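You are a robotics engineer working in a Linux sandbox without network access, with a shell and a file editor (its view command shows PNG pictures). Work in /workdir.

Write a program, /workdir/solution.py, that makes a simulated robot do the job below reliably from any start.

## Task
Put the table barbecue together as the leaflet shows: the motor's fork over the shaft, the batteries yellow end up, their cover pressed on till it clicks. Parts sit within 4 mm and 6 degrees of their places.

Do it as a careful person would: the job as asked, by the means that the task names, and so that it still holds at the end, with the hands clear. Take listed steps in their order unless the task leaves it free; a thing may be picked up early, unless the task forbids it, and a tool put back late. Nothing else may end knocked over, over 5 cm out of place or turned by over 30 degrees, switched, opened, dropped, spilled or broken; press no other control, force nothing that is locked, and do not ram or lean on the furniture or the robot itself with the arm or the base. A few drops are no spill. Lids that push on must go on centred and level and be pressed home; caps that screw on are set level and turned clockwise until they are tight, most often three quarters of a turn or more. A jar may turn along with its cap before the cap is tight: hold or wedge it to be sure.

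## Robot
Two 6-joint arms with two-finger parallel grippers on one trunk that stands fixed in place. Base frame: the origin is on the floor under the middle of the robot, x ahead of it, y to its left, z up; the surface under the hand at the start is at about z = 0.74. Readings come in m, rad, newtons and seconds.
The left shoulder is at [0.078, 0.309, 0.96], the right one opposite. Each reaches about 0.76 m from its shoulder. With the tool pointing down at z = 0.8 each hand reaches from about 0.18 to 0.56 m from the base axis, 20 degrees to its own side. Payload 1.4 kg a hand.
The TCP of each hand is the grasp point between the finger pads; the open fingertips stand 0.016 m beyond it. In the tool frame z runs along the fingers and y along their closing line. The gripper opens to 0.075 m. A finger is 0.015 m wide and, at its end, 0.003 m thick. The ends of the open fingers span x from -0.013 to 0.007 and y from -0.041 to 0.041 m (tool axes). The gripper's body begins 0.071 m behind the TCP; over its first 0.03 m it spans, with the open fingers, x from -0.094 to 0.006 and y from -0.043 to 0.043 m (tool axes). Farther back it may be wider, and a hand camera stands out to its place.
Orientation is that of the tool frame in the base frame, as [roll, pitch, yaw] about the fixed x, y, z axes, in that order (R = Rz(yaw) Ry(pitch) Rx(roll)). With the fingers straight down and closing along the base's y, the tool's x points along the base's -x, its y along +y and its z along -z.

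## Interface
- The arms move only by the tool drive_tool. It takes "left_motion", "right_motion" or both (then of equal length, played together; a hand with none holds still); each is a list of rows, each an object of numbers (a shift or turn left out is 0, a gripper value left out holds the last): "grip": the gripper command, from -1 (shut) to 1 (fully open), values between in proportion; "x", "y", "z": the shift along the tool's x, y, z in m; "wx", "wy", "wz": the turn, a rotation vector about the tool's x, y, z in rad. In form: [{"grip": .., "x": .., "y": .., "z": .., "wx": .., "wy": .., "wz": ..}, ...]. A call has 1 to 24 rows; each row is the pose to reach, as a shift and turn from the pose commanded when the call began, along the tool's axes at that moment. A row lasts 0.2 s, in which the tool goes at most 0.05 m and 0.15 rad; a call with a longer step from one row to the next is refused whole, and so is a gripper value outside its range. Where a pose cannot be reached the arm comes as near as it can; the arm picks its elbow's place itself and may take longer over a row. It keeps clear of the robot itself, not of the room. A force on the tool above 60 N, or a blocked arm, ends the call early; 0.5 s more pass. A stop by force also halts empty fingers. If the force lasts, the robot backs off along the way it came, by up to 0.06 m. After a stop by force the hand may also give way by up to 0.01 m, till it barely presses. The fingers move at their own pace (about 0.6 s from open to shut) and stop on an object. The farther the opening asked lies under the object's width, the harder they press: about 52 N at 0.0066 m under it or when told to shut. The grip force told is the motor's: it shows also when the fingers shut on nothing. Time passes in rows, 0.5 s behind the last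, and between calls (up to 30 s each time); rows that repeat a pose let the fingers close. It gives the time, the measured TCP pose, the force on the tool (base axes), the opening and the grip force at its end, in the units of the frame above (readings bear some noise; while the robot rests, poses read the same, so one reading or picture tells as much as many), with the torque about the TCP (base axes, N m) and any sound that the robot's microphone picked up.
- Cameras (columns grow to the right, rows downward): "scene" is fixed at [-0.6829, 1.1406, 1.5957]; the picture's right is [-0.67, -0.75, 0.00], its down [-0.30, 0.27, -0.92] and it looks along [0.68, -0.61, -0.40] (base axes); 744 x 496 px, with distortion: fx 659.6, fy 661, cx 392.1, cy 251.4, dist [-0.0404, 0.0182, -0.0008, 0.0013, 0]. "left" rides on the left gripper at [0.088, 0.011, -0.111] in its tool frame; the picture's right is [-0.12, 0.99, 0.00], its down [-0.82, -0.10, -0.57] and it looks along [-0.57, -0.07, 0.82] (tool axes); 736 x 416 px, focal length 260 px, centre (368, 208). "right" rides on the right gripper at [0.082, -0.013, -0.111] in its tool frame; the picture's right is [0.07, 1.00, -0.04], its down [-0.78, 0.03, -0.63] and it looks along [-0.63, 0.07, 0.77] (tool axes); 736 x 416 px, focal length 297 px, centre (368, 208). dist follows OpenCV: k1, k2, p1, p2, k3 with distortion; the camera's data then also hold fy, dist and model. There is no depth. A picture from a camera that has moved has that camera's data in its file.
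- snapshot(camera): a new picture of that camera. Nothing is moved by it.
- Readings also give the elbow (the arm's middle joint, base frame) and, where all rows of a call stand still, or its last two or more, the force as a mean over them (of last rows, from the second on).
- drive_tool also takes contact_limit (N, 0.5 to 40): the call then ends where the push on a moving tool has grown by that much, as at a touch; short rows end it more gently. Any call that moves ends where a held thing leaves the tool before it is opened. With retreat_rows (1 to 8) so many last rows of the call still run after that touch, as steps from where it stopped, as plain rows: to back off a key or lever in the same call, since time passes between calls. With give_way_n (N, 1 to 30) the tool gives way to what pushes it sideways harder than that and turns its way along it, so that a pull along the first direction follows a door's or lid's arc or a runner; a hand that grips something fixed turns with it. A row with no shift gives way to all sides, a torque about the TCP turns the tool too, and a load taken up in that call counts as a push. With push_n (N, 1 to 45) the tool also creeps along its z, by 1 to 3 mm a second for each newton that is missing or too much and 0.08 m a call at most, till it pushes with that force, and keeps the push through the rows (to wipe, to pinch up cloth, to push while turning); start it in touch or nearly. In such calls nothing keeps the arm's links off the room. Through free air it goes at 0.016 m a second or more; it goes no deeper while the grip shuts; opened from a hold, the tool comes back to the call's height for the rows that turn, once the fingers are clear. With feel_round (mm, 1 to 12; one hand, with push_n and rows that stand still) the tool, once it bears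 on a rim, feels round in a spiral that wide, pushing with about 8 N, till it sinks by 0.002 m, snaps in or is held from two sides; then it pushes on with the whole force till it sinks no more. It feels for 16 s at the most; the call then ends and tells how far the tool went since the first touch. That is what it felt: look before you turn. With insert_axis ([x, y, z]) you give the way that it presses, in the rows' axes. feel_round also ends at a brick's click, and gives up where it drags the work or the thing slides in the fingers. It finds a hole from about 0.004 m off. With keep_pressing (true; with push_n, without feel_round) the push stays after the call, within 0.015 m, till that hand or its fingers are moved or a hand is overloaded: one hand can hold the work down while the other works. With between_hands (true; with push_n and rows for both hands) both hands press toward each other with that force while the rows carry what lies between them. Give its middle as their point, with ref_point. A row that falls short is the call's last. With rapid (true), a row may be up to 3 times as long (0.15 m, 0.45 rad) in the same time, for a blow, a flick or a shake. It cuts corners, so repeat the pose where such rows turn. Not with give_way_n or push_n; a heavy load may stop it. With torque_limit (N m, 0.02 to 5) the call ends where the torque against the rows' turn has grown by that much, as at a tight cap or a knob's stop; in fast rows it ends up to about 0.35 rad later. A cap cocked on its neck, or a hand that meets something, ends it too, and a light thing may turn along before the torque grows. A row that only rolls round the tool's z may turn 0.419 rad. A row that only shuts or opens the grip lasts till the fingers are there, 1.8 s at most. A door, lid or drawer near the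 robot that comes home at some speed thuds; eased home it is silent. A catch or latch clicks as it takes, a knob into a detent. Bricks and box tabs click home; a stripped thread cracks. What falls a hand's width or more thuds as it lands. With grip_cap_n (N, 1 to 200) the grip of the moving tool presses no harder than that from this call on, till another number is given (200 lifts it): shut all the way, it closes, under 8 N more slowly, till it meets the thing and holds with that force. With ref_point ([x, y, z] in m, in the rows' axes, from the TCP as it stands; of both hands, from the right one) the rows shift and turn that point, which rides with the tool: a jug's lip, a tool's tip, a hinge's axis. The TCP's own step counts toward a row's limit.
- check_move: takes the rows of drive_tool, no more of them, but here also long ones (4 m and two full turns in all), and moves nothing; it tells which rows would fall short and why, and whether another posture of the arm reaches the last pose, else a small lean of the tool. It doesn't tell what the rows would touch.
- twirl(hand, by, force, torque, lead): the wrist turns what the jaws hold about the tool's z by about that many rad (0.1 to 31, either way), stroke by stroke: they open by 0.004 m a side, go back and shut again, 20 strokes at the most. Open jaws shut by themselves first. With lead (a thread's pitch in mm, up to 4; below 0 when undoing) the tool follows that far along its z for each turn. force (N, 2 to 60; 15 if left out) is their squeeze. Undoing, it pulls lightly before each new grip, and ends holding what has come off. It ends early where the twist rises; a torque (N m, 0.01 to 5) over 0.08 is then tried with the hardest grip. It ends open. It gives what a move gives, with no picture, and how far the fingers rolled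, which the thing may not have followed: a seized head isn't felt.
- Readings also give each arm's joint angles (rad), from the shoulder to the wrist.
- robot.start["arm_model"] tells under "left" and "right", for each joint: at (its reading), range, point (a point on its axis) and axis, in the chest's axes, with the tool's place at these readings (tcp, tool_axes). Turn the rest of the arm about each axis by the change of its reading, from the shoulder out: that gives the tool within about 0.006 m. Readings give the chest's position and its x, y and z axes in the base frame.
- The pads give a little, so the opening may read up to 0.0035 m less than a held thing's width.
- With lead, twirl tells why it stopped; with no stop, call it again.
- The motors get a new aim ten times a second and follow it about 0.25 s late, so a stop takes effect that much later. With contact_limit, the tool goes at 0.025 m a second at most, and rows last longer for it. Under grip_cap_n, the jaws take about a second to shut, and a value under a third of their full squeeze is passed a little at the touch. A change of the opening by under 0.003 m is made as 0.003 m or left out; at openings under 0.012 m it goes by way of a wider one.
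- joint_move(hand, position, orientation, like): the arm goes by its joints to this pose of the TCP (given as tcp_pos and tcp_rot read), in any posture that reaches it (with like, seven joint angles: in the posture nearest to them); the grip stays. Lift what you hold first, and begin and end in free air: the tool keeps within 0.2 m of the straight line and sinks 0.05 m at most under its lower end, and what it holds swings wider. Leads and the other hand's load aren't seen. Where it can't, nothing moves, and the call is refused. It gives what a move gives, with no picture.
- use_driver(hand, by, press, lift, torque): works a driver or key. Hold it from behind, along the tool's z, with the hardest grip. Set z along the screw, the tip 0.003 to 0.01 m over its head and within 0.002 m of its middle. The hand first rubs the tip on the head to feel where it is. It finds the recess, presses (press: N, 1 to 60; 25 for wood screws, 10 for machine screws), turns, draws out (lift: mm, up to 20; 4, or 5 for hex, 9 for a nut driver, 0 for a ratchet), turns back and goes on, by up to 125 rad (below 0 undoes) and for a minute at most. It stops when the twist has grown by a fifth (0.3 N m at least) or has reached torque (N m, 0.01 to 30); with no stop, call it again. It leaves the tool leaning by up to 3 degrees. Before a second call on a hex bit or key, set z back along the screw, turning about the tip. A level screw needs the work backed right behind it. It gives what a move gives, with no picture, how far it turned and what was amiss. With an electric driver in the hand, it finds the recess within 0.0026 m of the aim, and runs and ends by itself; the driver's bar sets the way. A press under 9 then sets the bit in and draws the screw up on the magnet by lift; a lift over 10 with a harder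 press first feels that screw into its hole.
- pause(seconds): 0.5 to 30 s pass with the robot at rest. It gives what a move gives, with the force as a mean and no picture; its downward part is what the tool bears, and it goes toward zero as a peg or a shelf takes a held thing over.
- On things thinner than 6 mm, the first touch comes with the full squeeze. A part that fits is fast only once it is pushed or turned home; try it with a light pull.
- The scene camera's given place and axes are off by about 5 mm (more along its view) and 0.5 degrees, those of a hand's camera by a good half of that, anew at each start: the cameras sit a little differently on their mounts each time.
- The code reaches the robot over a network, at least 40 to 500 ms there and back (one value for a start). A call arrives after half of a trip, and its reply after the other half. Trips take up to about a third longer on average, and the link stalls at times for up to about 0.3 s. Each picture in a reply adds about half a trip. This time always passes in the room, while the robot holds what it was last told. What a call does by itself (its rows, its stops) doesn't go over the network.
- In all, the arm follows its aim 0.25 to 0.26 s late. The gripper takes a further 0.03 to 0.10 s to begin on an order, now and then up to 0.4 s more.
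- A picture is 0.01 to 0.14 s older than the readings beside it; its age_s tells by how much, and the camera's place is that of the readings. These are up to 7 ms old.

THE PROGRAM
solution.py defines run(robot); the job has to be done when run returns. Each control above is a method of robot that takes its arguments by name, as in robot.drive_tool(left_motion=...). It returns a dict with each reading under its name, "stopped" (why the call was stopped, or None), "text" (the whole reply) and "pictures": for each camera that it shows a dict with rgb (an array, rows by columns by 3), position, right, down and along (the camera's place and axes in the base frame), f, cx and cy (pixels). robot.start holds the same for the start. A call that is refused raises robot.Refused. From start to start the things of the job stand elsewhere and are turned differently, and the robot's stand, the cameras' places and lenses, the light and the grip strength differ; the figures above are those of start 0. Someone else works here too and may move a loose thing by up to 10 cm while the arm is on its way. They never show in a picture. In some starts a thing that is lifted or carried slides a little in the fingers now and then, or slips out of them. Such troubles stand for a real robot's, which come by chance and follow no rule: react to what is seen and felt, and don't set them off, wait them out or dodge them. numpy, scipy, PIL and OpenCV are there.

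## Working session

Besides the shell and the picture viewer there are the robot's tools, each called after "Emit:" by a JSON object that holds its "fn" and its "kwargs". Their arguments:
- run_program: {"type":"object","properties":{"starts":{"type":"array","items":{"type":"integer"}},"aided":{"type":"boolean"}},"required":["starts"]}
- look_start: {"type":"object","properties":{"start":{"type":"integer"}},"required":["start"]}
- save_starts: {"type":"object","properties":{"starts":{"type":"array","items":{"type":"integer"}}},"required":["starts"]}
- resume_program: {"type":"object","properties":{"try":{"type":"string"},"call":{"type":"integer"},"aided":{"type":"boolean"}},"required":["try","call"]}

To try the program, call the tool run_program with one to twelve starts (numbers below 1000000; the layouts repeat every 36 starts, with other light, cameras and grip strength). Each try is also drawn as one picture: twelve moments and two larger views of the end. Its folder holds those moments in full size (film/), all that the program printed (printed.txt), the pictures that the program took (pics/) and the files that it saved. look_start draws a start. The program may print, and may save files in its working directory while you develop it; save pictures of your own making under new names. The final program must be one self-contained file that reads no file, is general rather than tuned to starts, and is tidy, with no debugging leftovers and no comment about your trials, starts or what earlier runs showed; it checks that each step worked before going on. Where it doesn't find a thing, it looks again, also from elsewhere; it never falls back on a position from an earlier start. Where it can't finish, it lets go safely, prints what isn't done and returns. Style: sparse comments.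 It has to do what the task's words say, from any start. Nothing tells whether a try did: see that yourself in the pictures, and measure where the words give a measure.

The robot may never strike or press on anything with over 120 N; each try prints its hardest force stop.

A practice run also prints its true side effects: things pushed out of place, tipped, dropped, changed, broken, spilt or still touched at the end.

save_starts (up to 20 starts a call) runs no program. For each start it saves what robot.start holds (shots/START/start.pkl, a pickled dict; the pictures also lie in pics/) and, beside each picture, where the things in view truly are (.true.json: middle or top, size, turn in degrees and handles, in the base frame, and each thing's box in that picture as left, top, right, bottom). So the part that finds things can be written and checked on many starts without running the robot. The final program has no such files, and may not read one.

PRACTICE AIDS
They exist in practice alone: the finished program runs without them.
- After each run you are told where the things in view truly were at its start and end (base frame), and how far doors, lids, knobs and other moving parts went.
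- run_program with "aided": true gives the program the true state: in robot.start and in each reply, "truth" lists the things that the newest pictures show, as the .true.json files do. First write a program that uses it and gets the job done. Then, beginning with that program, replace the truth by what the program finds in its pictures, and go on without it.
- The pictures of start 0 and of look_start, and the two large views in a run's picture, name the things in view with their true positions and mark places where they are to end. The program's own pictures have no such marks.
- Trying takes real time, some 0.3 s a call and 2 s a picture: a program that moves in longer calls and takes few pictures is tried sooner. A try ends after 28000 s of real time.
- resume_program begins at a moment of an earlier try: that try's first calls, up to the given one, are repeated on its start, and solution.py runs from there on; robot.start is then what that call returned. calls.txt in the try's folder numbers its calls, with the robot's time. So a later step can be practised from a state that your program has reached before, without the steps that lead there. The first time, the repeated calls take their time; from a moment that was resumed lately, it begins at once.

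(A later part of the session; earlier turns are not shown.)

View /workdir/view/a.png

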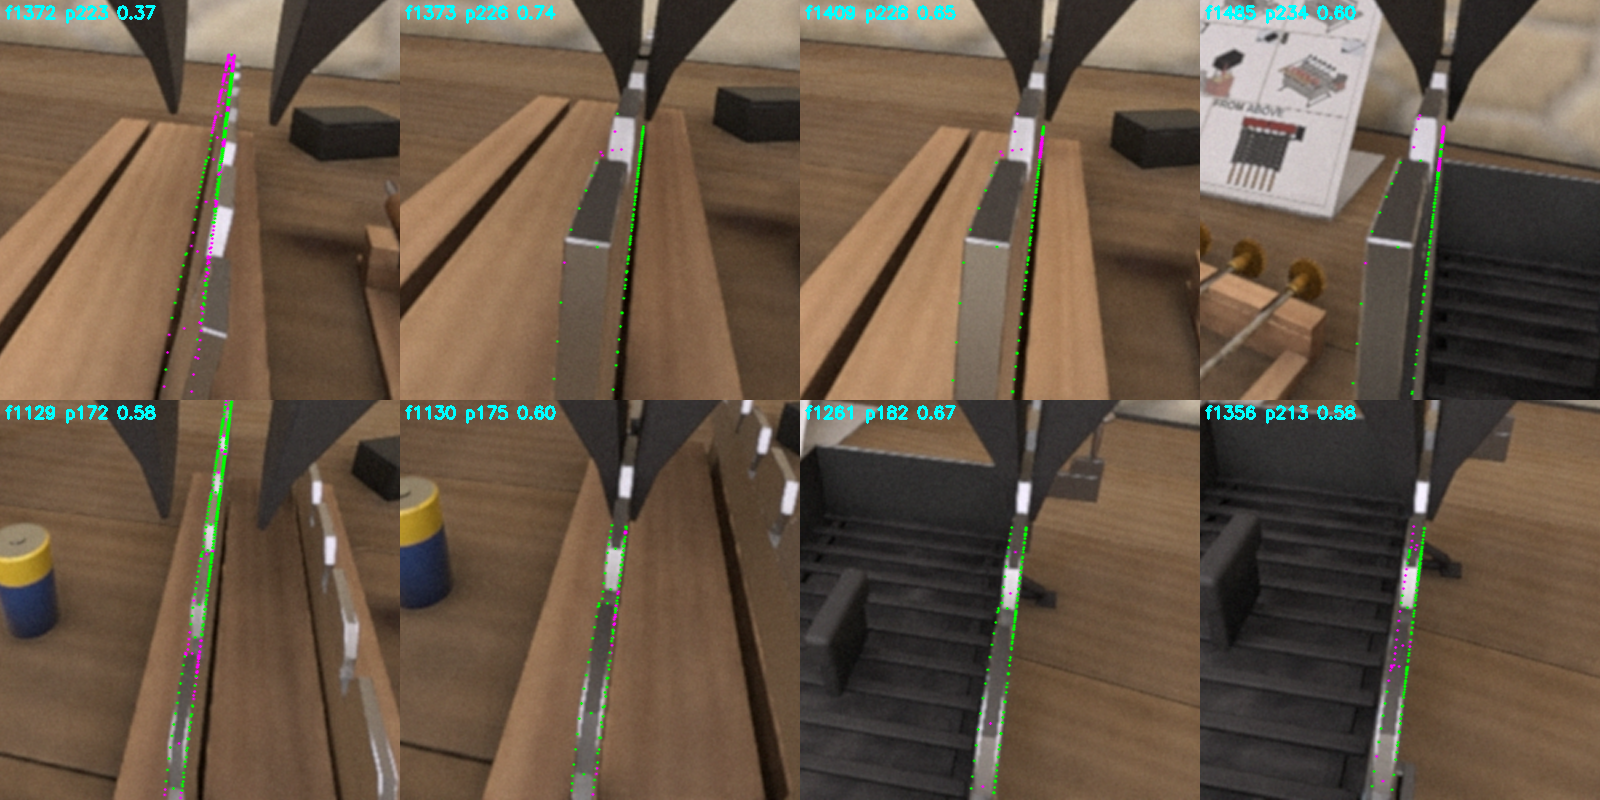

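```bash
cd /workdir && wc -l src/*.py && cat src/e_room.py
```

```text
   249 src/a_geom.py
   245 src/b_parts.py
   250 src/c_view.py
   349 src/d_arm.py
   407 src/e_room.py
   297 src/f_find.py
   384 src/g_plan.py
   567 src/i_job.py
  2748 total
from d_arm import *  # build: drop


# ---------------------------------------------------------------- seeing and moving in the room

TRUNK = Shape([box(-150, 148, -430, 430, 830, 897), box(-90, 50, -60, 60, 0, 1700)]
              + [rod((60, s * 300, 897), (60, s * 300, 1000), 52) for s in SIDES], step=100)
STANDING = sigmas(1, 1, 0.3, 0.15, 0.15, 1)
PUSHED = sigmas(7, 7, 0, 0, 0, 4)
RATTLED = sigmas(1, 1, 0.3, 0.7, 0.2, 0.4)
JOLTED = sigmas(2, 2, 3, 2, 2, 2)
LONGEST_SLIDE = 0.026
SLANTS = [(0, 0, 1), (0.4, 0, 1), (-0.9, 0, 1), (0, 0.9, 1), (0, -0.9, 1), (0.9, 0, 1)]


class Room:
    """The things on the table as the cameras see them, and the arms among them."""

    def __init__(self, robot):
        self.robot, self.belief, self.things = robot, Belief(), []
        self.table = Frame(self.belief, None, shift(z=0.74), sigmas(0, 0, 8, 0, 0, 0))
        self.arms = [Arm(robot, self.belief, side) for side in HANDS]
        self.scene, self.unknown = None, 0.0

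    @property
    def scale(self):
        return self.belief.scale

    @property
    def level(self):
        return self.table.at[2, 3]

    def other(self, arm):
        return self.arms[arm is self.arms[0]]

    def all(self, kind):
        return [thing for thing in self.things if thing.kind is kind]

    def add(self, kind, at, deviations):
        """Takes note of a thing on the table, and of what it holds if it is a rack."""
        thing = Thing(kind, self.table, inv(self.table.at) @ at, deviations)
        self.things += [thing] + [Thing(part, thing, shift(*np.multiply(place, MM * self.scale)), loose)
                                  for part, place, loose in STOCK.get(kind, ())]
        return thing

    # seeing

    def look(self, arm=None):
        """A new picture from a hand, or from the scene camera, without the robot in it."""
        name = arm.side if arm else "scene"
        picture = self.robot.snapshot(camera=name)["pictures"][name]
        if arm:
            arm.stand_at(camera_pose(picture) @ inv(arm.mount))
        elif self.scene is None:
            self.scene = Frame(self.belief, None, camera_pose(picture), sigmas(8, 8, 8, .5, .5, .5))
        frame = arm.camera if arm else self.scene
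        view = View(picture, frame.at)
        view.frame, view.reading = frame, arm and arm.reading
        if arm:
            gripper = gripper_shape(arm.width)
            if arm.finger_views < 4 and arm.width > 0.05 and not arm.held:
                self.find_fingers(arm, view, gripper)
            for hull in gripper.hulls:
                view.blank(apply(arm.at, hull), 16 if hull[:, 2].max() < -0.05 else 3)
        for hull in TRUNK.hulls:
            view.blank(hull)
        for seen in [self.other(arm)] if arm else self.arms:
            centres, radii, _ = seen.balls(seen.posture, seen.width)
            upper = np.linspace(*seen.links(seen.posture)[0][:2], 7)
            view.blank_balls(np.r_[centres, upper], np.r_[radii, [0.04] * 7] + 0.012)
        return view

    def find_fingers(self, arm, view, gripper):
        """The fingers' outline tells how the camera truly sits on the hand."""
        slope = arm.slope() - lever(arm.at[:3, 3] - view.eye) @ arm.camera.slope()
        noise = np.diag(sigmas(0.3, 0.3, 0.3, 0.3, 0.3, 0.3) ** 2)
        fit = fit_shape(view, gripper, arm.at, slope @ self.belief.spread @ slope.T + noise, 1)
        if fit.over(0.4):
            self.accept(view, arm, fit, slope, noise)
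            arm.finger_views += 1

    def restored(self, view):
        """The view, with its camera placed by all that is known now."""
        if view.reading is not None:
            view.frame.parent.stand_at(view.reading)
        view.camera = view.frame.at
        return view

    def expect(self, view, thing):
        """How the thing's pose in the picture follows from the states, and the picture's noise."""
        self.restored(view)
        sight = thing.at[:3, 3] - view.eye
        slope = thing.slope() - lever(sight) @ view.frame.slope()
        slope[:3, 0] -= sight
        blur = 0.1 * MM + 0.25 * norm(sight) / view.f
        return slope, np.diag([blur] * 3 + [blur / thing.kind.shape.extent] * 3) ** 2

    def accept(self, view, frame, fit, slope, noise):
        surprise = twist_between(frame.at, fit.at)
        noise = noise + np.diag(np.repeat(0.08 * norm(surprise.reshape(2, 3), axis=1), 3)) ** 2
        self.belief.update(slope, noise, fit.information, fit.information @ surprise + fit.pull)
        view.camera = view.frame.at

    def whole(self, thing, riders):
        into = inv(thing.body[1])
        return thing.kind.shape.joined([(t.kind.shape, into @ t.body[1]) for t in riders])

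    def fit(self, view, thing, tries=20, doubt=np.zeros(6)):
        """Fits a thing, and with the trough the parts that sit snugly on it."""
        slope, noise = self.expect(view, thing)
        extra = both(thing.parent.at[:3, :3]) * doubt
        spread = slope @ self.belief.spread @ slope.T + noise + extra @ extra.T
        snug = [t for t in self.things
                if thing.kind is TROUGH and t.kind in (REST, MOTOR, COVER) and t.rides_on(thing)]
        others = [t.body for t in self.things if t is not thing and t not in snug]
        return fit_shape(view, self.whole(thing, snug), thing.at, spread, self.scale, others, tries)

    def observe(self, view, thing, doubt=None, tries=20):
        """Corrects the belief by the thing's edges. With `doubt` it may have moved that far.
        Tells whether the thing was seen, or None if the picture cannot show it."""
        shaded = thing.kind is GRATE and isinstance(thing.parent, Thing)
        fit, plain = self.fit(view, thing, tries), thing.kind.plain - 0.11 * shaded
        if fit.length < 50:
            return None
        for widening, least in ((1, plain), (2.5, plain + 0.12)) if doubt is not None else ():
            moved = self.fit(view, thing, 100 if fit.score > 0.55 else 500, widening * doubt)
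            margin = 0.02 + (100 if thing.kind is TROUGH else 15) / fit.length
            if moved.over(max(least, fit.score + margin)) and moved.evidence > 1.1 * fit.evidence:
                thing.loosen(widening * doubt)
                fit = moved
            if fit.over(plain):
                break
        if fit.over(plain):
            self.accept(view, thing, fit, *self.expect(view, thing))
        return fit.over(plain)

    def track(self, view, thing):
        """Observes a thing that may have moved a little, and first what it rests on, which
        vouches for it if it is hidden."""
        doubt, vouched = PUSHED + JOLTED * thing.fallen, None
        if isinstance(thing.parent, Thing):
            doubt, vouched = RATTLED, self.track(view, thing.parent)
        thing.loosen(0.05 * doubt)
        seen = self.observe(view, thing, doubt)
        return vouched if seen is None else seen

    def track_load(self, view, thing, carried=True):
        """A rod in the hand is seen along its length, which does not show how far it sticks out."""
        doubt = sigmas(2, 0.2, 2, 0.3, 0.16 / thing.kind.shape.extent, 0.3)
        if carried and self.fit(view, thing).length > 50:
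            slides = np.outer(thing.parent.slide - np.arange(0, LONGEST_SLIDE, 0.0014), UP)
            if not self.mind_swivel(view, thing, slides) and thing.kind is not SHAFT:
                self.mind_slide(view, thing, slides)
        before, is_rod = thing.local, thing.kind in (SHAFT, SPIT)
        self.observe(view, thing, doubt if carried and not is_rod else None)
        thing.local = thing.local @ shift((inv(thing.local) @ before)[0, 3] * is_rod)

    def fits(self, view, thing, poses, tries, doubt):
        """Fits a thing from each of some poses."""
        before, fits = thing.local, []
        for thing.local in inv(thing.parent.at) @ poses:
            fits.append(self.fit(view, thing, tries, doubt))
        thing.local = before
        return fits

    def evidence(self, views, thing, poses, tries, doubt=np.zeros(6)):
        """How well the pictures bear out each of some poses of a thing."""
        gains = np.zeros(len(poses))
        for view in views:
            gains += [fit.evidence for fit in self.fits(view, thing, poses, tries, doubt)]
        print('  slide', gains.round())  # dev
        return gains

    def choose(self, views, thing, poses, tries, doubt=np.zeros(6)):
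        """Moves a thing to the one of the poses that the pictures bear out clearly better, if any."""
        choices = inv(thing.parent.at) @ [thing.at, *poses]
        gains = self.evidence(views, thing, [thing.at, *poses], tries, doubt)
        gains[0] += 12 + 0.05 * abs(gains[0])
        thing.local = choices[gains.argmax()]
        return gains.argmax()

    def mind_offset(self, views, thing):
        """Notes if a long part lies far from the middle of its rack."""
        if self.choose(views, thing, thing.at @ shift(np.r_[-24:-7:4, 8:25:4] * MM), 10):
            thing.loosen(sigmas(2, 0, 0, 0, 0, 0))

    def hidden(self, view, point, thing):
        """Whether other things stand between the camera and a point of a thing."""
        bodies = [t.body for t in self.things if t is not thing]
        return any(shape.hides(apply(inv(at), view.eye), apply(inv(at), [point]))[0] for shape, at in bodies)

    def brass_rises(self, view, thing, along):
        """For each rim of a rod's brass that shows: how the yellow rises at some shifts from it."""
        step_up, placement = np.sign(np.arange(-12, 13)), thing.body[1]
        for place, way, radii, limit in BRASS[thing.kind]:
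            sight = [place * MM, 0, 0] - apply(inv(placement), self.restored(view).eye)
            slant = sight[0] / norm(sight[1:])
            line = apply(placement, np.outer((place + slant * radii[int(slant < 0)]) * MM + along, [1, 0, 0]))
            if abs(slant) < limit and view.shows(line[12:-12]).all() and not self.hidden(view, line.mean(0), thing):
                yellow = cv2.remap(view.lab(), np.float32([view.project(line)[0]]), None, cv2.INTER_LINEAR)[0, :, 2]
                yield way * np.correlate(yellow, step_up) / (sight @ sight)

    def mind_brass(self, views, thing, reach, offset=0):
        """Notes how far a rod lies off lengthwise, by where its steel turns to yellow brass."""
        along, rises = np.arange(-reach - 0.003, reach + 0.003, MM / 4) - offset, []
        for view in views:
            if self.observe(view, thing if thing.parent is self.table else thing.parent):
                rises += self.brass_rises(view, thing, along)
        print('  brass', thing.kind.name, len(rises), rises and (along[12 + sum(rises).argmax()] + offset) / MM)  # dev
        if rises:
            thing.local = thing.local @ shift(along[12 + sum(rises).argmax()] * self.scale)

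    def mind_slide(self, view, thing, slides, tries=4):
        """Notes by which of some shifts the thing has slid, if it has."""
        z = thing.at[2, 3]  # dev
        if self.choose([view], thing, pose(position=slides) @ thing.at, tries):
            note(f'slid{(z - thing.at[2, 3]) / MM:.0f}')  # dev
            thing.loosen(sigmas(0.7, 0, 1, 0, 0.5, 0))

    def mind_swivel(self, view, thing, slides):
        """Notes if a load has clearly turned between the pads rather than slid, and tells so."""
        def best(poses):
            return max(self.fits(view, thing, poses @ thing.at, 10, doubt), key=lambda fit: fit.evidence)

        pads, doubt = thing.parent.at @ shift(z=PAD), sigmas(1, 0, 1, 0, 1.5, 0)
        turned = best(pads @ pose(ry(np.arange(-24, 25, 4) * DEG)) @ inv(pads))
        if norm(twist_between(turned.at, thing.at)[3:]) < 3 * DEG:
            return False
        slid = best(pose(position=slides))
        clear = turned.over(slid.score + 0.15) and turned.evidence > slid.evidence + (80 if turned.over(0.78) else 200)
        if clear:
            note(f'swivel{norm(twist_between(turned.at, thing.at)[3:]) / DEG:.0f}')  # dev
            thing.local = inv(thing.parent.at) @ turned.at
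            thing.loosen(doubt)
        return clear

    def mind_jolt(self, views, thing):
        """Notes if a thing lies askew on its seat, or beside it."""
        poses = [self.fit(view, thing, 200, widening * JOLTED).at for view in views for widening in (1, 2.5)]
        poses = [at for at in poses if at[2, 3] > thing.at[2, 3] - 0.002]
        if poses and self.choose(views, thing, poses, 10, JOLTED / 4):
            thing.loosen(JOLTED)

    def mind_twins(self, views, thing):
        """Turns a thing round in the belief if the pictures show it the other way round."""
        def evidence(view, local):
            thing.local = local
            if thing.kind is not BATTERY:
                return self.fit(view, thing).evidence
            ends = apply(thing.body[1], [[0, 0, 0.039], [0, 0, 0.008]])
            axis, sight = thing.at[:3, 2], unit(self.restored(view).eye - ends[0])
            facing = sight - axis * (axis @ sight)
            yellow = view.lab()[view.index(view.project(ends + 0.012 * unit(facing))[0])][:, 2]
            return (yellow[0] - yellow[1]) * view.shows(ends).all() * (norm(facing) > 0.4)

        doubted = thing.kind is BATTERY or thing.fallen
        choices = [thing.local @ twin for twin in [np.eye(4)] + thing.kind.twins
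                   if doubted or twin[2, 2] > 0]
        if len(choices) > 1:
            gains = np.array([sum(evidence(view, local) for view in views) for local in choices])
            print('  twins', thing.kind.name, gains)  # dev
            gains[0] += 12
            thing.local = choices[gains.argmax()]

    # moving

    def gap(self, centres, radii, bodies):
        """The least distance of each set of balls from the table and the bodies."""
        gaps = centres[..., 2] - self.level - self.unknown + 0.003 * (radii < 0.002)
        for shape, placement in bodies:
            gaps = np.minimum(gaps, shape.distance(apply(inv(placement), centres), radii + 0.025))
        return (gaps - radii).min(-1)

    def clearance(self, arm, angles, width, load=None, ignore=()):
        """For each posture, the least gap between the arm with its load and everything else."""
        centres, radii, tool = arm.balls(angles, width)
        own = np.arange(len(radii) - 7)
        least = (TRUNK.distance(centres, radii + 0.05) - radii)[..., own[:-3]].min(-1) - 0.022
        if load is not None:
            own = np.r_[own, len(radii) + np.arange(len(load))]
            centres = np.concatenate([centres, apply(tool, load)], -2)
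            radii = np.r_[radii, np.zeros(len(load))]
        bodies = [t.body for t in self.things if t is not arm.held and t not in ignore]
        least = np.minimum(least, self.gap(centres, radii, bodies + [(TRUNK, np.eye(4))]))

        shoulder, elbow = np.split(arm.links(angles)[0][..., :2, :], 2, -2)
        offsets, along = centres[..., own, :] - shoulder, unit(elbow - shoulder)
        nearest = (offsets * along).sum(-1, keepdims=True).clip(0, 0.264) * along
        return np.minimum(least, (norm(offsets - nearest, axis=-1) - radii[own] - 0.04).min(-1))

    def load_of(self, arm):
        return arm.held and apply(arm.held.local, arm.held.kind.shape.probes * self.scale)

    def gap_between_arms(self, arm, angles):
        def balls(one, at):
            centres, radii, tool = one.balls(at, one.width)
            big = (radii > 0.008) | (np.arange(len(radii)) % 6 == 0)
            load = np.zeros((0, 3)) if one.held is None else self.load_of(one)[::4]
            return (np.concatenate([centres[..., big, :], apply(tool, load)], -2),
                    np.r_[radii[big], np.full(len(load), 0.01)])

        other = self.other(arm)
        (a, ra), (b, rb) = balls(arm, angles), balls(other, other.posture)
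        return (norm(a[..., None, :] - b, axis=-1) - ra[:, None] - rb).min((-1, -2))

    def detours(self, arm, goal):
        """Paths of joint angles to a pose: the straight one, then up, over and down, ever wider."""
        ends = np.array([arm.command, arm.reading_for(goal)])
        slopes = np.multiply.outer(SLANTS, np.arange(0, 0.4, 0.0125)).mT
        legs = arm.joints_for(pose(position=slopes) @ ends[:, None, None])[0]
        legs[:, :, 1:] = legs[:, :, 1:].clip(*INNER_LIMITS)
        level = np.rint((ends[:, 2, 3].max() - ends[:, 2, 3]) / 0.0125).astype(int)
        shapes = [((0, 0), (0, 0), 0)] + [(slant, level + rise, 0) for slant in ((0, 0), (1, 0))
                                          for rise in range(0, 16, 3)]
        chance = np.random.default_rng(0)
        for slants, width in product([(0, 0, 1), (0, 0, 0, 1, 2, 3, 4, 5)], np.linspace(0.1, 0.6, 150)):
            bulge = width * (chance.normal(size=6) - [0, 0.5, 0.8, 0, 0, 0])
            shapes.append((chance.choice(slants, 2), chance.integers(0, level + 10), bulge))
        for slant, (up, down), bulge in shapes:
            first, last = legs[0, slant[0], :up + 1], legs[1, slant[1], :down + 1][::-1]
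            count = int((np.abs(first[-1] - last[0]) + 3 * np.abs(bulge)).max() / 0.04) + 2
            share = np.linspace(0, 1, count)[1:-1, None]
            over = first[-1] + share * (last[0] - first[-1]) + np.sin(np.pi * share) * bulge
            path = np.r_[first, over.clip(*INNER_LIMITS), last]
            outward = ((arm.links(path)[0][:, 3] - arm.foot) * rz(path[:, 0])[..., 0]).sum(1)
            if outward.min() > min(0.09, *outward[[0, -1]]) - 0.01:
                yield path

    def route(self, arm, goal):
        """The first path that keeps clear of everything and the load about level, or else the one
        that does so best."""
        plans = []
        for path in self.detours(arm, goal):
            gaps = np.minimum(self.clearance(arm, path, arm.width, self.load_of(arm)),
                              self.gap_between_arms(arm, path) - 0.02)
            gone = np.r_[0, np.cumsum(norm(np.diff(path, axis=0), axis=1))]
            wanted = np.minimum(np.minimum(gaps[0] + 0.02 * gone, 0.02),
                                gaps[-1] + 0.02 * (gone[-1] - gone)) - 0.002
            share = ((gaps + 0.003) / (wanted.clip(0) + 0.003))[gaps < wanted].min(initial=1)
            ups = arm.links(path)[2][:, 2, :3]
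            tilts = np.arccos((ups @ ups[0]).clip(-1, 1)) * bool(arm.held)
            swing = max(0, tilts.max() - tilts[-1] - 0.45)
            if share > 0.45:
                plans.append((0.5 * swing + 0.01 * gone[-1] - min(share, 0.85), path))
            if share > 0.85 and not swing:
                break
        if plans and min(p[0] for p in plans) > -0.72: self.tight(arm, *min(plans, key=lambda plan: plan[0]))  # dev
        return min(plans, key=lambda plan: plan[0])[1] if plans else None

    def travel(self, arm, goal, opening=None):
        path = self.route(arm, goal)
        if path is None:
            raise Trouble(f"the {arm.side} arm finds no free way")
        arm.follow(path, pace=0.6 if arm.held else 0.85)
        if not arm.in_step or norm(arm.miss[:3]) > (0.012 if arm.held else 0.005):
            arm.fall_in_step()
        if opening is not None and abs(opening - arm.width) > 0.004:
            arm.jaws(opening)

    def leanings(self, arm, tools):
        """The poses, leant ever more from or toward the shoulder."""
        leans = np.array([0, 0.05, -0.05, 0.1, -0.1, 0.2, -0.2, 0.35])
        axis = np.cross(tools[..., :3, 3] - arm.foot, UP)
        return nudged(tools, np.multiply.outer(leans, np.concatenate([0 * axis, unit(axis)], -1)))

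    def within_reach(self, arm, tool):
        tools = self.leanings(arm, tool)
        return tools[np.argmax(arm.solve(tools)[1].clip(None, 0.01))]

    def stand_off(self, arm, tool, distance, opening):
        """A pose about that far behind the given one, in reach and with room for the jaws."""
        if distance < 0.01:
            return shift(z=distance) @ tool
        back, up = combinations(distance * np.array([1, 0.7, 0.4]), distance * np.arange(5) / 3)
        tools = self.leanings(arm, shift(z=up) @ tool @ shift(z=-back)).reshape(-1, 4, 4)
        angles, spare = arm.solve(tools)
        cost = (norm(twist_between(tools[0], tools) * np.repeat([1, 0.15], 3), axis=1)
                + 20 * (distance / 6 - self.clearance(arm, angles, opening)).clip(0)
                + 20 * (0.03 - spare).clip(0))
        return tools[cost.argmin()]

    def hover(self, arm, tool):
        """Stands the open hand off from a pose, so that its camera sees what is there."""
        self.travel(arm, self.stand_off(arm, tool, 0.06, 0.065), 0.065)

    def park(self, arm):
        angles = np.array([np.sign(arm.foot[1]) * 0.7, 0.1, -0.1, -0.2, 0, 0])
        if np.abs(arm.posture - angles).max() > 0.25:
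            self.travel(arm, arm.links(angles)[2])

    def visit(self, arm, target, heading, elevation, distance):
        """Brings a hand's camera to look at a point, as nearly as it can from the given side."""
        radial = np.arctan2(*(target - arm.foot)[1::-1])
        yaw, pitch, far = combinations(radial + np.arange(-2.1, 2.2, 0.3), np.arange(-0.3, 1.3, 0.2),
                                       (1, 1.25, 1.5, 2, 2.6, 3.4))
        axes = rz(yaw) @ ry(-pitch) @ DOWN
        sight = arm.mount[:3, :3] @ rx(0.25)[:, 2]
        tools = pose(axes, target - axes @ arm.mount[:3, 3] - distance * far[:, None] * (axes @ sight))
        cost = norm(axes @ sight - rz(heading) @ ry(elevation)[:, 0], axis=1) + 0.6 * far
        angles, spare = arm.solve(tools)
        order = [k for k in np.argsort(cost) if spare[k] > 0.06][:60]
        free = (self.clearance(arm, angles[order], WIDEST, self.load_of(arm)) > 0.024) \
            & (self.gap_between_arms(arm, angles[order]) > 0.045)
        if not free.any():
            raise Trouble(f"the {arm.side} camera has no place to look from")
        self.travel(arm, tools[order][free][0], None if arm.held else WIDEST)
        return self.look(arm)
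```

```bash
cd /workdir && cat src/b_parts.py
```

```text
from a_geom import *  # build: drop


# ---------------------------------------------------------------- the kit, at its nominal size

SIDES = (1, -1)
NOTCHES, SLOTS = np.outer((38.5, 46), np.arange(6) - 2.5)
HUB = 119  # where a spit's rod enters its cog
WORM = 117  # where the shaft's worm ends
TROUGH_FLOOR = np.transpose(combinations(np.arange(-100, 101, 25), np.arange(-50, 51, 25), 45)) * MM


def trough_solids():
    solids = walls(-120.6, 120.6, -72.3, 72.3, 45.4, 109.2, 2.8)
    solids += [box(-117.8, 117.8, -69.5, 69.5, 45.4, 47.7)]
    for sx in SIDES:
        for sy in SIDES:
            solids += [box(sx * 72.4, sx * 101.4, sy * 77.4, sy * 80.3, 79.5, 109.2),
                       box(sx * 72.4, sx * 75.4, sy * 72.3, sy * 77.4, 79.5, 109.2),
                       box(sx * 98.4, sx * 101.4, sy * 72.3, sy * 77.4, 79.5, 109.2),
                       rod((sx * 112.7, sy * 52.7, 45.4), (sx * 112.7, sy * 82.6, 2), 3.7,
                           rims=(0, 0)),
                       box(sx * 105.9, sx * 119.5, sy * 72.9, sy * 86.6, 0, 1)]
        ends = sx * 120.6, sx * 126.5
        pin = sx * 123.4, 113.8
        solids += [rod((sx * 112.7, -78.6, 3), (sx * 112.7, 78.6, 3), 3, rims=(0, 0)),
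                   box(*ends, 48.3, 121.3, 88.2, 106.9),
                   prism([(85.1, 106.9), (92.6, 106.9), (92.6, 114.2), (90, 119), (85.1, 119)],
                         0, *ends),
                   prism([(121.3, 106.9), (100.6, 106.9), (100.6, 114.2), (103.2, 119),
                          (121.3, 119)], 0, *ends),
                   rod((*pin, 119), (*pin, 158), 2.9, rims=(0, 0)),
                   rod((*pin, 148), (*pin, 150), 7.6),
                   rod((*pin, 158), (*pin, 165), 2.9, 1.2, rims=(0, 1))]
    solids += walls(139.1, 181.4, 60.9, 132, 67.9, 84.2, 2.95)
    return solids + [box(142, 178.5, 63.8, 129.1, 67.9, 71.3), box(120.6, 139.1, 59, 70, 61.6, 71.3)]


def grate_solids():
    """Most of the bars have no edges, lest they be taken for their neighbours."""
    bars = [box(x - 2.6, x + 2.6, -65.5, 65.5, 6.5, 9.8) for x in np.linspace(-111, 111, 14)]
    for bar in bars[1:4] + bars[5:9] + bars[10:-1]:
        bar.edges = bar.edges[:0]
    return ([box(-16.5, 16.5, -3.7, 3.7, 9.8, 39.8), box(-20.7, 20.7, -5.5, 5.5, 39.8, 54.4)]
            + [box(-113.5, 113.5, s * 53.1, s * 58.7, 0, 6.5) for s in SIDES] + bars)


def rest_solids():
    def flank(x, side):
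        return [(x + side * 3.4, 20), (x + side * 3.4, 29), (x + side * 8.2, 36.9)]

    teeth = [flank(a, 1) + flank(b, -1)[::-1] for a, b in zip(NOTCHES, NOTCHES[1:])]
    teeth += [flank(s * NOTCHES[-1], s) + [(s * 120.3, 36.9), (s * 120.3, 20)] for s in SIDES]
    return ([box(-120.3, 120.3, -1.7, 1.7, 0, 20)] + [prism(t, 1, -1.7, 1.7) for t in teeth]
            + [box(s * 76, s * 97.4, -1.7, 1.7, -27.2, 0) for s in SIDES])


def rest_rack_solids():
    return ([box(-105.7, 105.7, -43.4, 43.4, 0, 5.7), box(-105.7, 105.7, -18.6, 18.6, 5.7, 21.8)]
            + [box(-105.7, 105.7, s * 23.9, s * 43.4, 5.7, 21.8) for s in SIDES])


def turned(*sections):
    """Round sections along x, each as its two ends, their radii and which rims are sharp."""
    return [rod((a, 0, 0), (b, 0, 0), ra, rb, rims) for a, b, ra, rb, *rims in sections]


def shaft_solids():
    return turned((-137.7, -WORM, 2.5, 2.5, 1, 0), (-WORM, -113.5, 5, 6.05, 1, 0),
                  (-113.5, 113.5, 6.05, 6.05, 0, 0), (113.5, WORM, 6.05, 5, 0, 1),
                  (WORM, 137.7, 2.5, 2.5, 0, 1))


def cradle_solids():
    solids = [box(-96.3, 96.3, -17.3, 17.3, 0, 4.6)]
    for s in SIDES:
        solids += [box(s * 74.2, s * 89.4, -17.3, 17.3, 4.6, 14.1)]
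        solids += [box(s * 74.2, s * 89.4, t * 7.7, t * 17.3, 14.1, 21.9) for t in SIDES]
    return solids


def motor_solids():
    return ([box(-17.2, 17.2, -31.5, 31.5, 0.6, 65), box(-27.8, -17.2, -8.6, 8.6, 44.5, 46.7)]
            + [box(-27.8, -17.2, s * 4.6, s * 8.6, 33, 44.5) for s in SIDES],
            rims(13, (0, 15.2, 65.1), (0, -15.2, 65.1)))


def battery_solids():
    return ([rod((0, 0, 0.2), (0, 0, 45.6), 12.3, rims=(1, 0)),
             rod((0, 0, 45.6), (0, 0, 46.5), 12.3, 11.4, rims=(0, 1))], rims(12.3, (0, 0, 32.3)))


def cover_solids():
    mouth = box(-17.8, 17.8, -32.2, 32.2, 0.1, 1).corners[:4]
    return [box(-20.6, 20.6, -35, 35, 0.2, 28.7)], [ring_edges(mouth)]


def spit_solids():
    return turned((-135.7, -120, 6.6, 8.7, 1, 0), (-120, -85, 8.7, 9.6, 0, 0),
                  (-85, -55.8, 9.6, 7, 0, 1), (-55.8, -41.7, 6.7, 6.7, 0, 1),
                  (-41.7, HUB, 2.2, 2.2, 0, 0), (HUB, 131.8, 4.3, 4.3, 1, 0),
                  (131.8, 135.7, 12.8, 12.8, 1, 1))


def spit_rack_solids():
    blocks = list(zip([-143.9, *(SLOTS + 4)], [*(SLOTS - 4), 143.9]))
    return ([box(s * 57.5, s * 72.8, -143.9, 143.9, 0, 21.2) for s in SIDES]
            + [box(s * 57.5, s * 72.8, *block, 21.2, 26.3) for s in SIDES for block in blocks]
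            + [box(-57.5, 57.5, s * 129.7, s * 143.9, 0, 8.9) for s in SIDES])


def guard_solids():
    knob = [rod((0, 0, 2.8), (0, 0, 11.2), 5.2, rims=(1, 0)),
            rod((0, 0, 11.2), (0, 0, 23.2), 9.4, rims=(1, 0)),
            rod((0, 0, 23.2), (0, 0, 24.6), 9.4, 8, rims=(0, 1))]
    return [box(-133.7, 133.7, -20.1, 20.1, 0, 2.5)] + knob, rims(3.8, (123.3, 0, 2.5), (-123.3, 0, 2.5))


def leaflet_solids(size):
    """A board that leans back over its foot. Only the board has edges."""
    wedge = prism(size * np.array([(0, 1), (150, 261), (200, 0)]), 1, -210 * size, 210 * size)
    wedge.edges = ring_edges(wedge.corners[[0, 1, 4, 3]])
    return [wedge]


def rims(radius, *centres):
    return [ring_edges(circle(centre, UP, radius)) for centre in centres]


DOWN = np.diag([-1.0, 1.0, -1.0])
ALONG, ACROSS, AROUND = (0, 180), (90, -90), range(0, 360, 15)
ROLLS = (0, 12, -12, 25, -25, 40, -40)
RESCUE = 4.5  # the cost of a hold that is meant for fallen parts
PITCHES = (-30, -15, 0, 10, 20, 30, 40, 47, 52, 56, 60)
FLAT, ALL_ROUND = range(46, 68, 2), range(-180, 180, 15)


def holds(point, headings, width, cost=0.0, pitches=PITCHES, lean=0):
    return [(*point, heading, pitch, width, cost, lean) for heading in headings for pitch in pitches]


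def tip_holds(back, height, headings, width, cost):
    """Holds that fall short of a part's middle, for parts at the very end of the arm's reach."""
    return [row for heading in headings
            for row in holds(rz(heading * DEG) @ (-back, 0, height), [heading], width, cost, FLAT)]


class Holds:
    """Ways to grip a kind of part: the pads' middle, the tool's axes, the width and a cost."""

    def __init__(self, families):
        rows = np.reshape(sum(families, []), (-1, 8))
        heading, pitch, width, cost, lean = rows[:, 3:].T
        self.points, self.widths = rows[:, :3] * MM, width * MM
        self.axes = rx(lean * DEG) @ rz(heading * DEG) @ ry(-pitch * DEG) @ DOWN
        self.costs = cost + ((pitch / 40) ** 2 - pitch.clip(None, 0) / 40).clip(None, 2.5)
        self.usual = (heading % 45 == 0) & (pitch % 10 == 0) & (cost < 1.1)
        self.rows = rows  # dev


class Kind:
    """A kind of thing. `yaws` and `rolls` are the turns that leave it the same, `twins` those that
    nearly do, and `lies` those that it can rest in. `lift` and `entry` tell how deep it sits in its
    rack and in its seat, `slack` how loosely, and `play` how far the jaws open past it. It counts
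    as seen when the share `plain` of its edges is found."""

    def __init__(self, name, shape, yaws=ALONG, rolls=(0,), twins=(), lies=(np.eye(3),), holds=(),
                 lift=10, entry=0, slack=(1, 1), play=14, plain=0.4):
        self.name, self.shape, self.holds, self.plain = name, shape, Holds(holds), plain
        roll, yaw = combinations(rolls, yaws)
        self.turns, self.period = pose(rz(yaw * DEG) @ rx(roll * DEG)), 2 * np.pi / len(yaws)
        self.turn_costs = (roll != 0) * (2 + np.abs(roll) / 30)
        self.few_turns = self.turns[roll == 0][::len(yaws) // 6 or 1]
        middle = shift(z=shape.middle[2])
        self.twins = [middle @ pose(twin) @ inv(middle) for twin in twins]
        self.lies = [pose(lie, -(shape.corners @ lie[2]).min() * UP) for lie in lies]
        self.lift, self.entry, self.play = lift * MM, entry * MM, play * MM
        self.slack = np.multiply(slack, MM)


QUARTER = np.pi / 2
TROUGH = Kind("trough", Shape(trough_solids()), (0,), play=9, plain=0.35, holds=(
    [holds((x, s * 70.9, 93), ALONG, 2.5, abs(x) / 150) for s in SIDES for x in (-45, 0, 45)]
    + [holds((t * 87, s * 74.9, 95), ALONG, 10.8, 0.7) for s in SIDES for t in SIDES]
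    + [holds((s * 119.2, y, 93), ACROSS, 2.5, 0.4) for s in SIDES for y in (-30, 15)]))
GRATE = Kind("grate", Shape(grate_solids()), entry=62, slack=(4, 4), plain=0.33,
             holds=[holds((0, 0, 46), [heading], width, cost + max(0, pitch - 42) / 4, [pitch])
                    for headings, width, cost in ((ALONG, 11.6, 0), (ACROSS, 42.4, 0.6))
                    for heading in headings for pitch in PITCHES]
             + [holds((0, 0, 48), ACROSS, 42.4, 1, (-22, -8))])
REST = Kind("spit rest", Shape(rest_solids()), lies=[rx(QUARTER)], lift=22, entry=27, plain=0.3,
            holds=[holds((x, 0, 19), ALONG, 3.3, abs(x) / 60) for x in (-38.5, 0, 38.5)]
            + [holds((x, -s * 6, 18.45), ALONG, 37, RESCUE + abs(x) / 60, [0], s * 90)
               for x in (-38.5, 0, 38.5) for s in SIDES])
SHAFT = Kind("worm shaft", Shape(shaft_solids(), ragged=0.08), rolls=ROLLS, lift=14, entry=11, slack=(3, 1.4),
             play=9, plain=0.28,
             holds=[holds((x, 0, 2), ALONG, 13.4, abs(x) / 35 + 0.4 * (lean == 0), lean=lean)
                    for x in (-40, 0, 40) for lean in (0, -8)]
             + [holds((s * 80, 0, 2), ALONG, 13.4, RESCUE) for s in SIDES])
MOTOR = Kind("motor", Shape(*motor_solids(), 1.5), (0,), twins=[rz(np.pi), rx(np.pi), ry(np.pi)],
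             lies=[rx(k * QUARTER) for k in range(4)] + [ry(QUARTER), ry(-77 * DEG)], entry=12.5,
             holds=[holds((0, 0, 50), ALONG, 63.4), holds((0, 0, 58), ACROSS, 34.6, 0.4),
                    holds((0, 0, 33), ALONG, 63.4, RESCUE, ALL_ROUND),
                    holds((0, 0, 16), ACROSS, 34.6, RESCUE, [p for p in ALL_ROUND if abs(p) > 80])])
BATTERY = Kind("battery", Shape(*battery_solids(), 1.5), AROUND, twins=[ry(np.pi)],
               lies=[ry(k * QUARTER) for k in range(3)], entry=29.5,
               holds=[holds((0, 0, 40), AROUND, 25), tip_holds(4, 44, (0, 5, 10), 25, 2),
                      holds((0, 0, 27), [0], 25, RESCUE, ALL_ROUND)]
               + [holds((0, -3 * s, 23.3), [0], 46.5, RESCUE + 1, [0], 90 * s) for s in SIDES])
COVER = Kind("battery cover", Shape(*cover_solids(), 1.5), twins=[rx(np.pi)],
             lies=[np.eye(3), rx(QUARTER), ry(QUARTER)], entry=28,
             holds=[holds((0, 0, 17), ACROSS, 41.6), holds((0, 0, 21), ALONG, 70.5, 3),
                    tip_holds(14, 21, ACROSS, 41.6, 1.5), tip_holds(26, 22, ACROSS, 41.6, 2.5),
                    tip_holds(14, 22, ALONG, 70.5, 4.5),
                    holds((0, 0, 14.5), ACROSS, 41.6, RESCUE, ALL_ROUND),
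                    holds((0, 0, 14.5), [0], 70.5, RESCUE + 1, ALL_ROUND)]
             + [holds((-14, 0, 14.5), [0], 28.7, RESCUE, range(30, 151, 15), 90 * s) for s in SIDES])
SPIT = Kind("spit", Shape(spit_solids()), (0,), ROLLS, lift=14, entry=17, slack=(3, 1.2), play=6,
            holds=[holds((x, 0, 0), ALONG, 3.8, x / 100) for x in (0, 35)]
            + [holds((-80, 0, 0), ALONG, 18, 1), holds((80, 0, 0), ALONG, 3.8, RESCUE)])
GUARD = Kind("cog guard", Shape(*guard_solids()), lies=[np.eye(3), rx(116 * DEG)], entry=16, slack=(3.4, 2),
             holds=[holds((0, 0, 17), AROUND, 19.2), tip_holds(4, 21, AROUND, 19.2, 2)])
REST_RACK = Kind("rack of the rests", Shape(rest_rack_solids()))
CRADLE = Kind("cradle of the shaft", Shape(cradle_solids()))
SPIT_RACK = Kind("rack of the spits", Shape(spit_rack_solids()), (0,))
LEAFLETS = [Kind("leaflet", Shape(leaflet_solids(size), step=6), (0,), plain=0.72)
            for size in np.arange(0.86, 1.15, 0.02)]

# Where a rod's steel meets brass: the place, the way to the brass, the radii before and behind it,
# and how slanting a look still shows it.
BRASS = {SHAFT: [(-WORM, 1, (2.5, 5.5), 1.1), (WORM, -1, (5.5, 2.5), 1.1)], SPIT: [(HUB, 1, (2.2, 4.3), 0.3)]}

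# What each rack holds, where, and how loosely.
STOCK = {REST_RACK: [(REST, (0, s * 21.2, 31.8), sigmas(2, 1.5, 0.5, 3, 0.2, 0.4)) for s in SIDES],
         CRADLE: [(SHAFT, (0, 0, 21.9), sigmas(2, 0.8, 0.5, 0, 0.2, 0.4))],
         SPIT_RACK: [(SPIT, (-37.9, y, 23.5), sigmas(2, 1.2, 0.7, 0, 0.3, 0.6)) for y in SLOTS]}

# The leaflet's steps, with each part's seat in the trough's axes: its place and its turn.
STEPS = ([(GRATE, (0, 0, 47.7), 0)]
         + [(REST, (0, s * 74.85, 110.5), 0) for s in SIDES]
         + [(SHAFT, (0.8, 96.6, 110.6), 0), (MOTOR, (160.25, 96.45, 72.1), 0)]
         + [(BATTERY, (160.25, 96.45 + s * 15.2, 107.6), 0) for s in SIDES]
         + [(COVER, (160.2, 96.7, 131), 0)]
         + [(SPIT, (x, -38.7, 133.6), 90) for x in NOTCHES[::-1]]
         + [(GUARD, (0, 113.8, 150.6), 0)])
```

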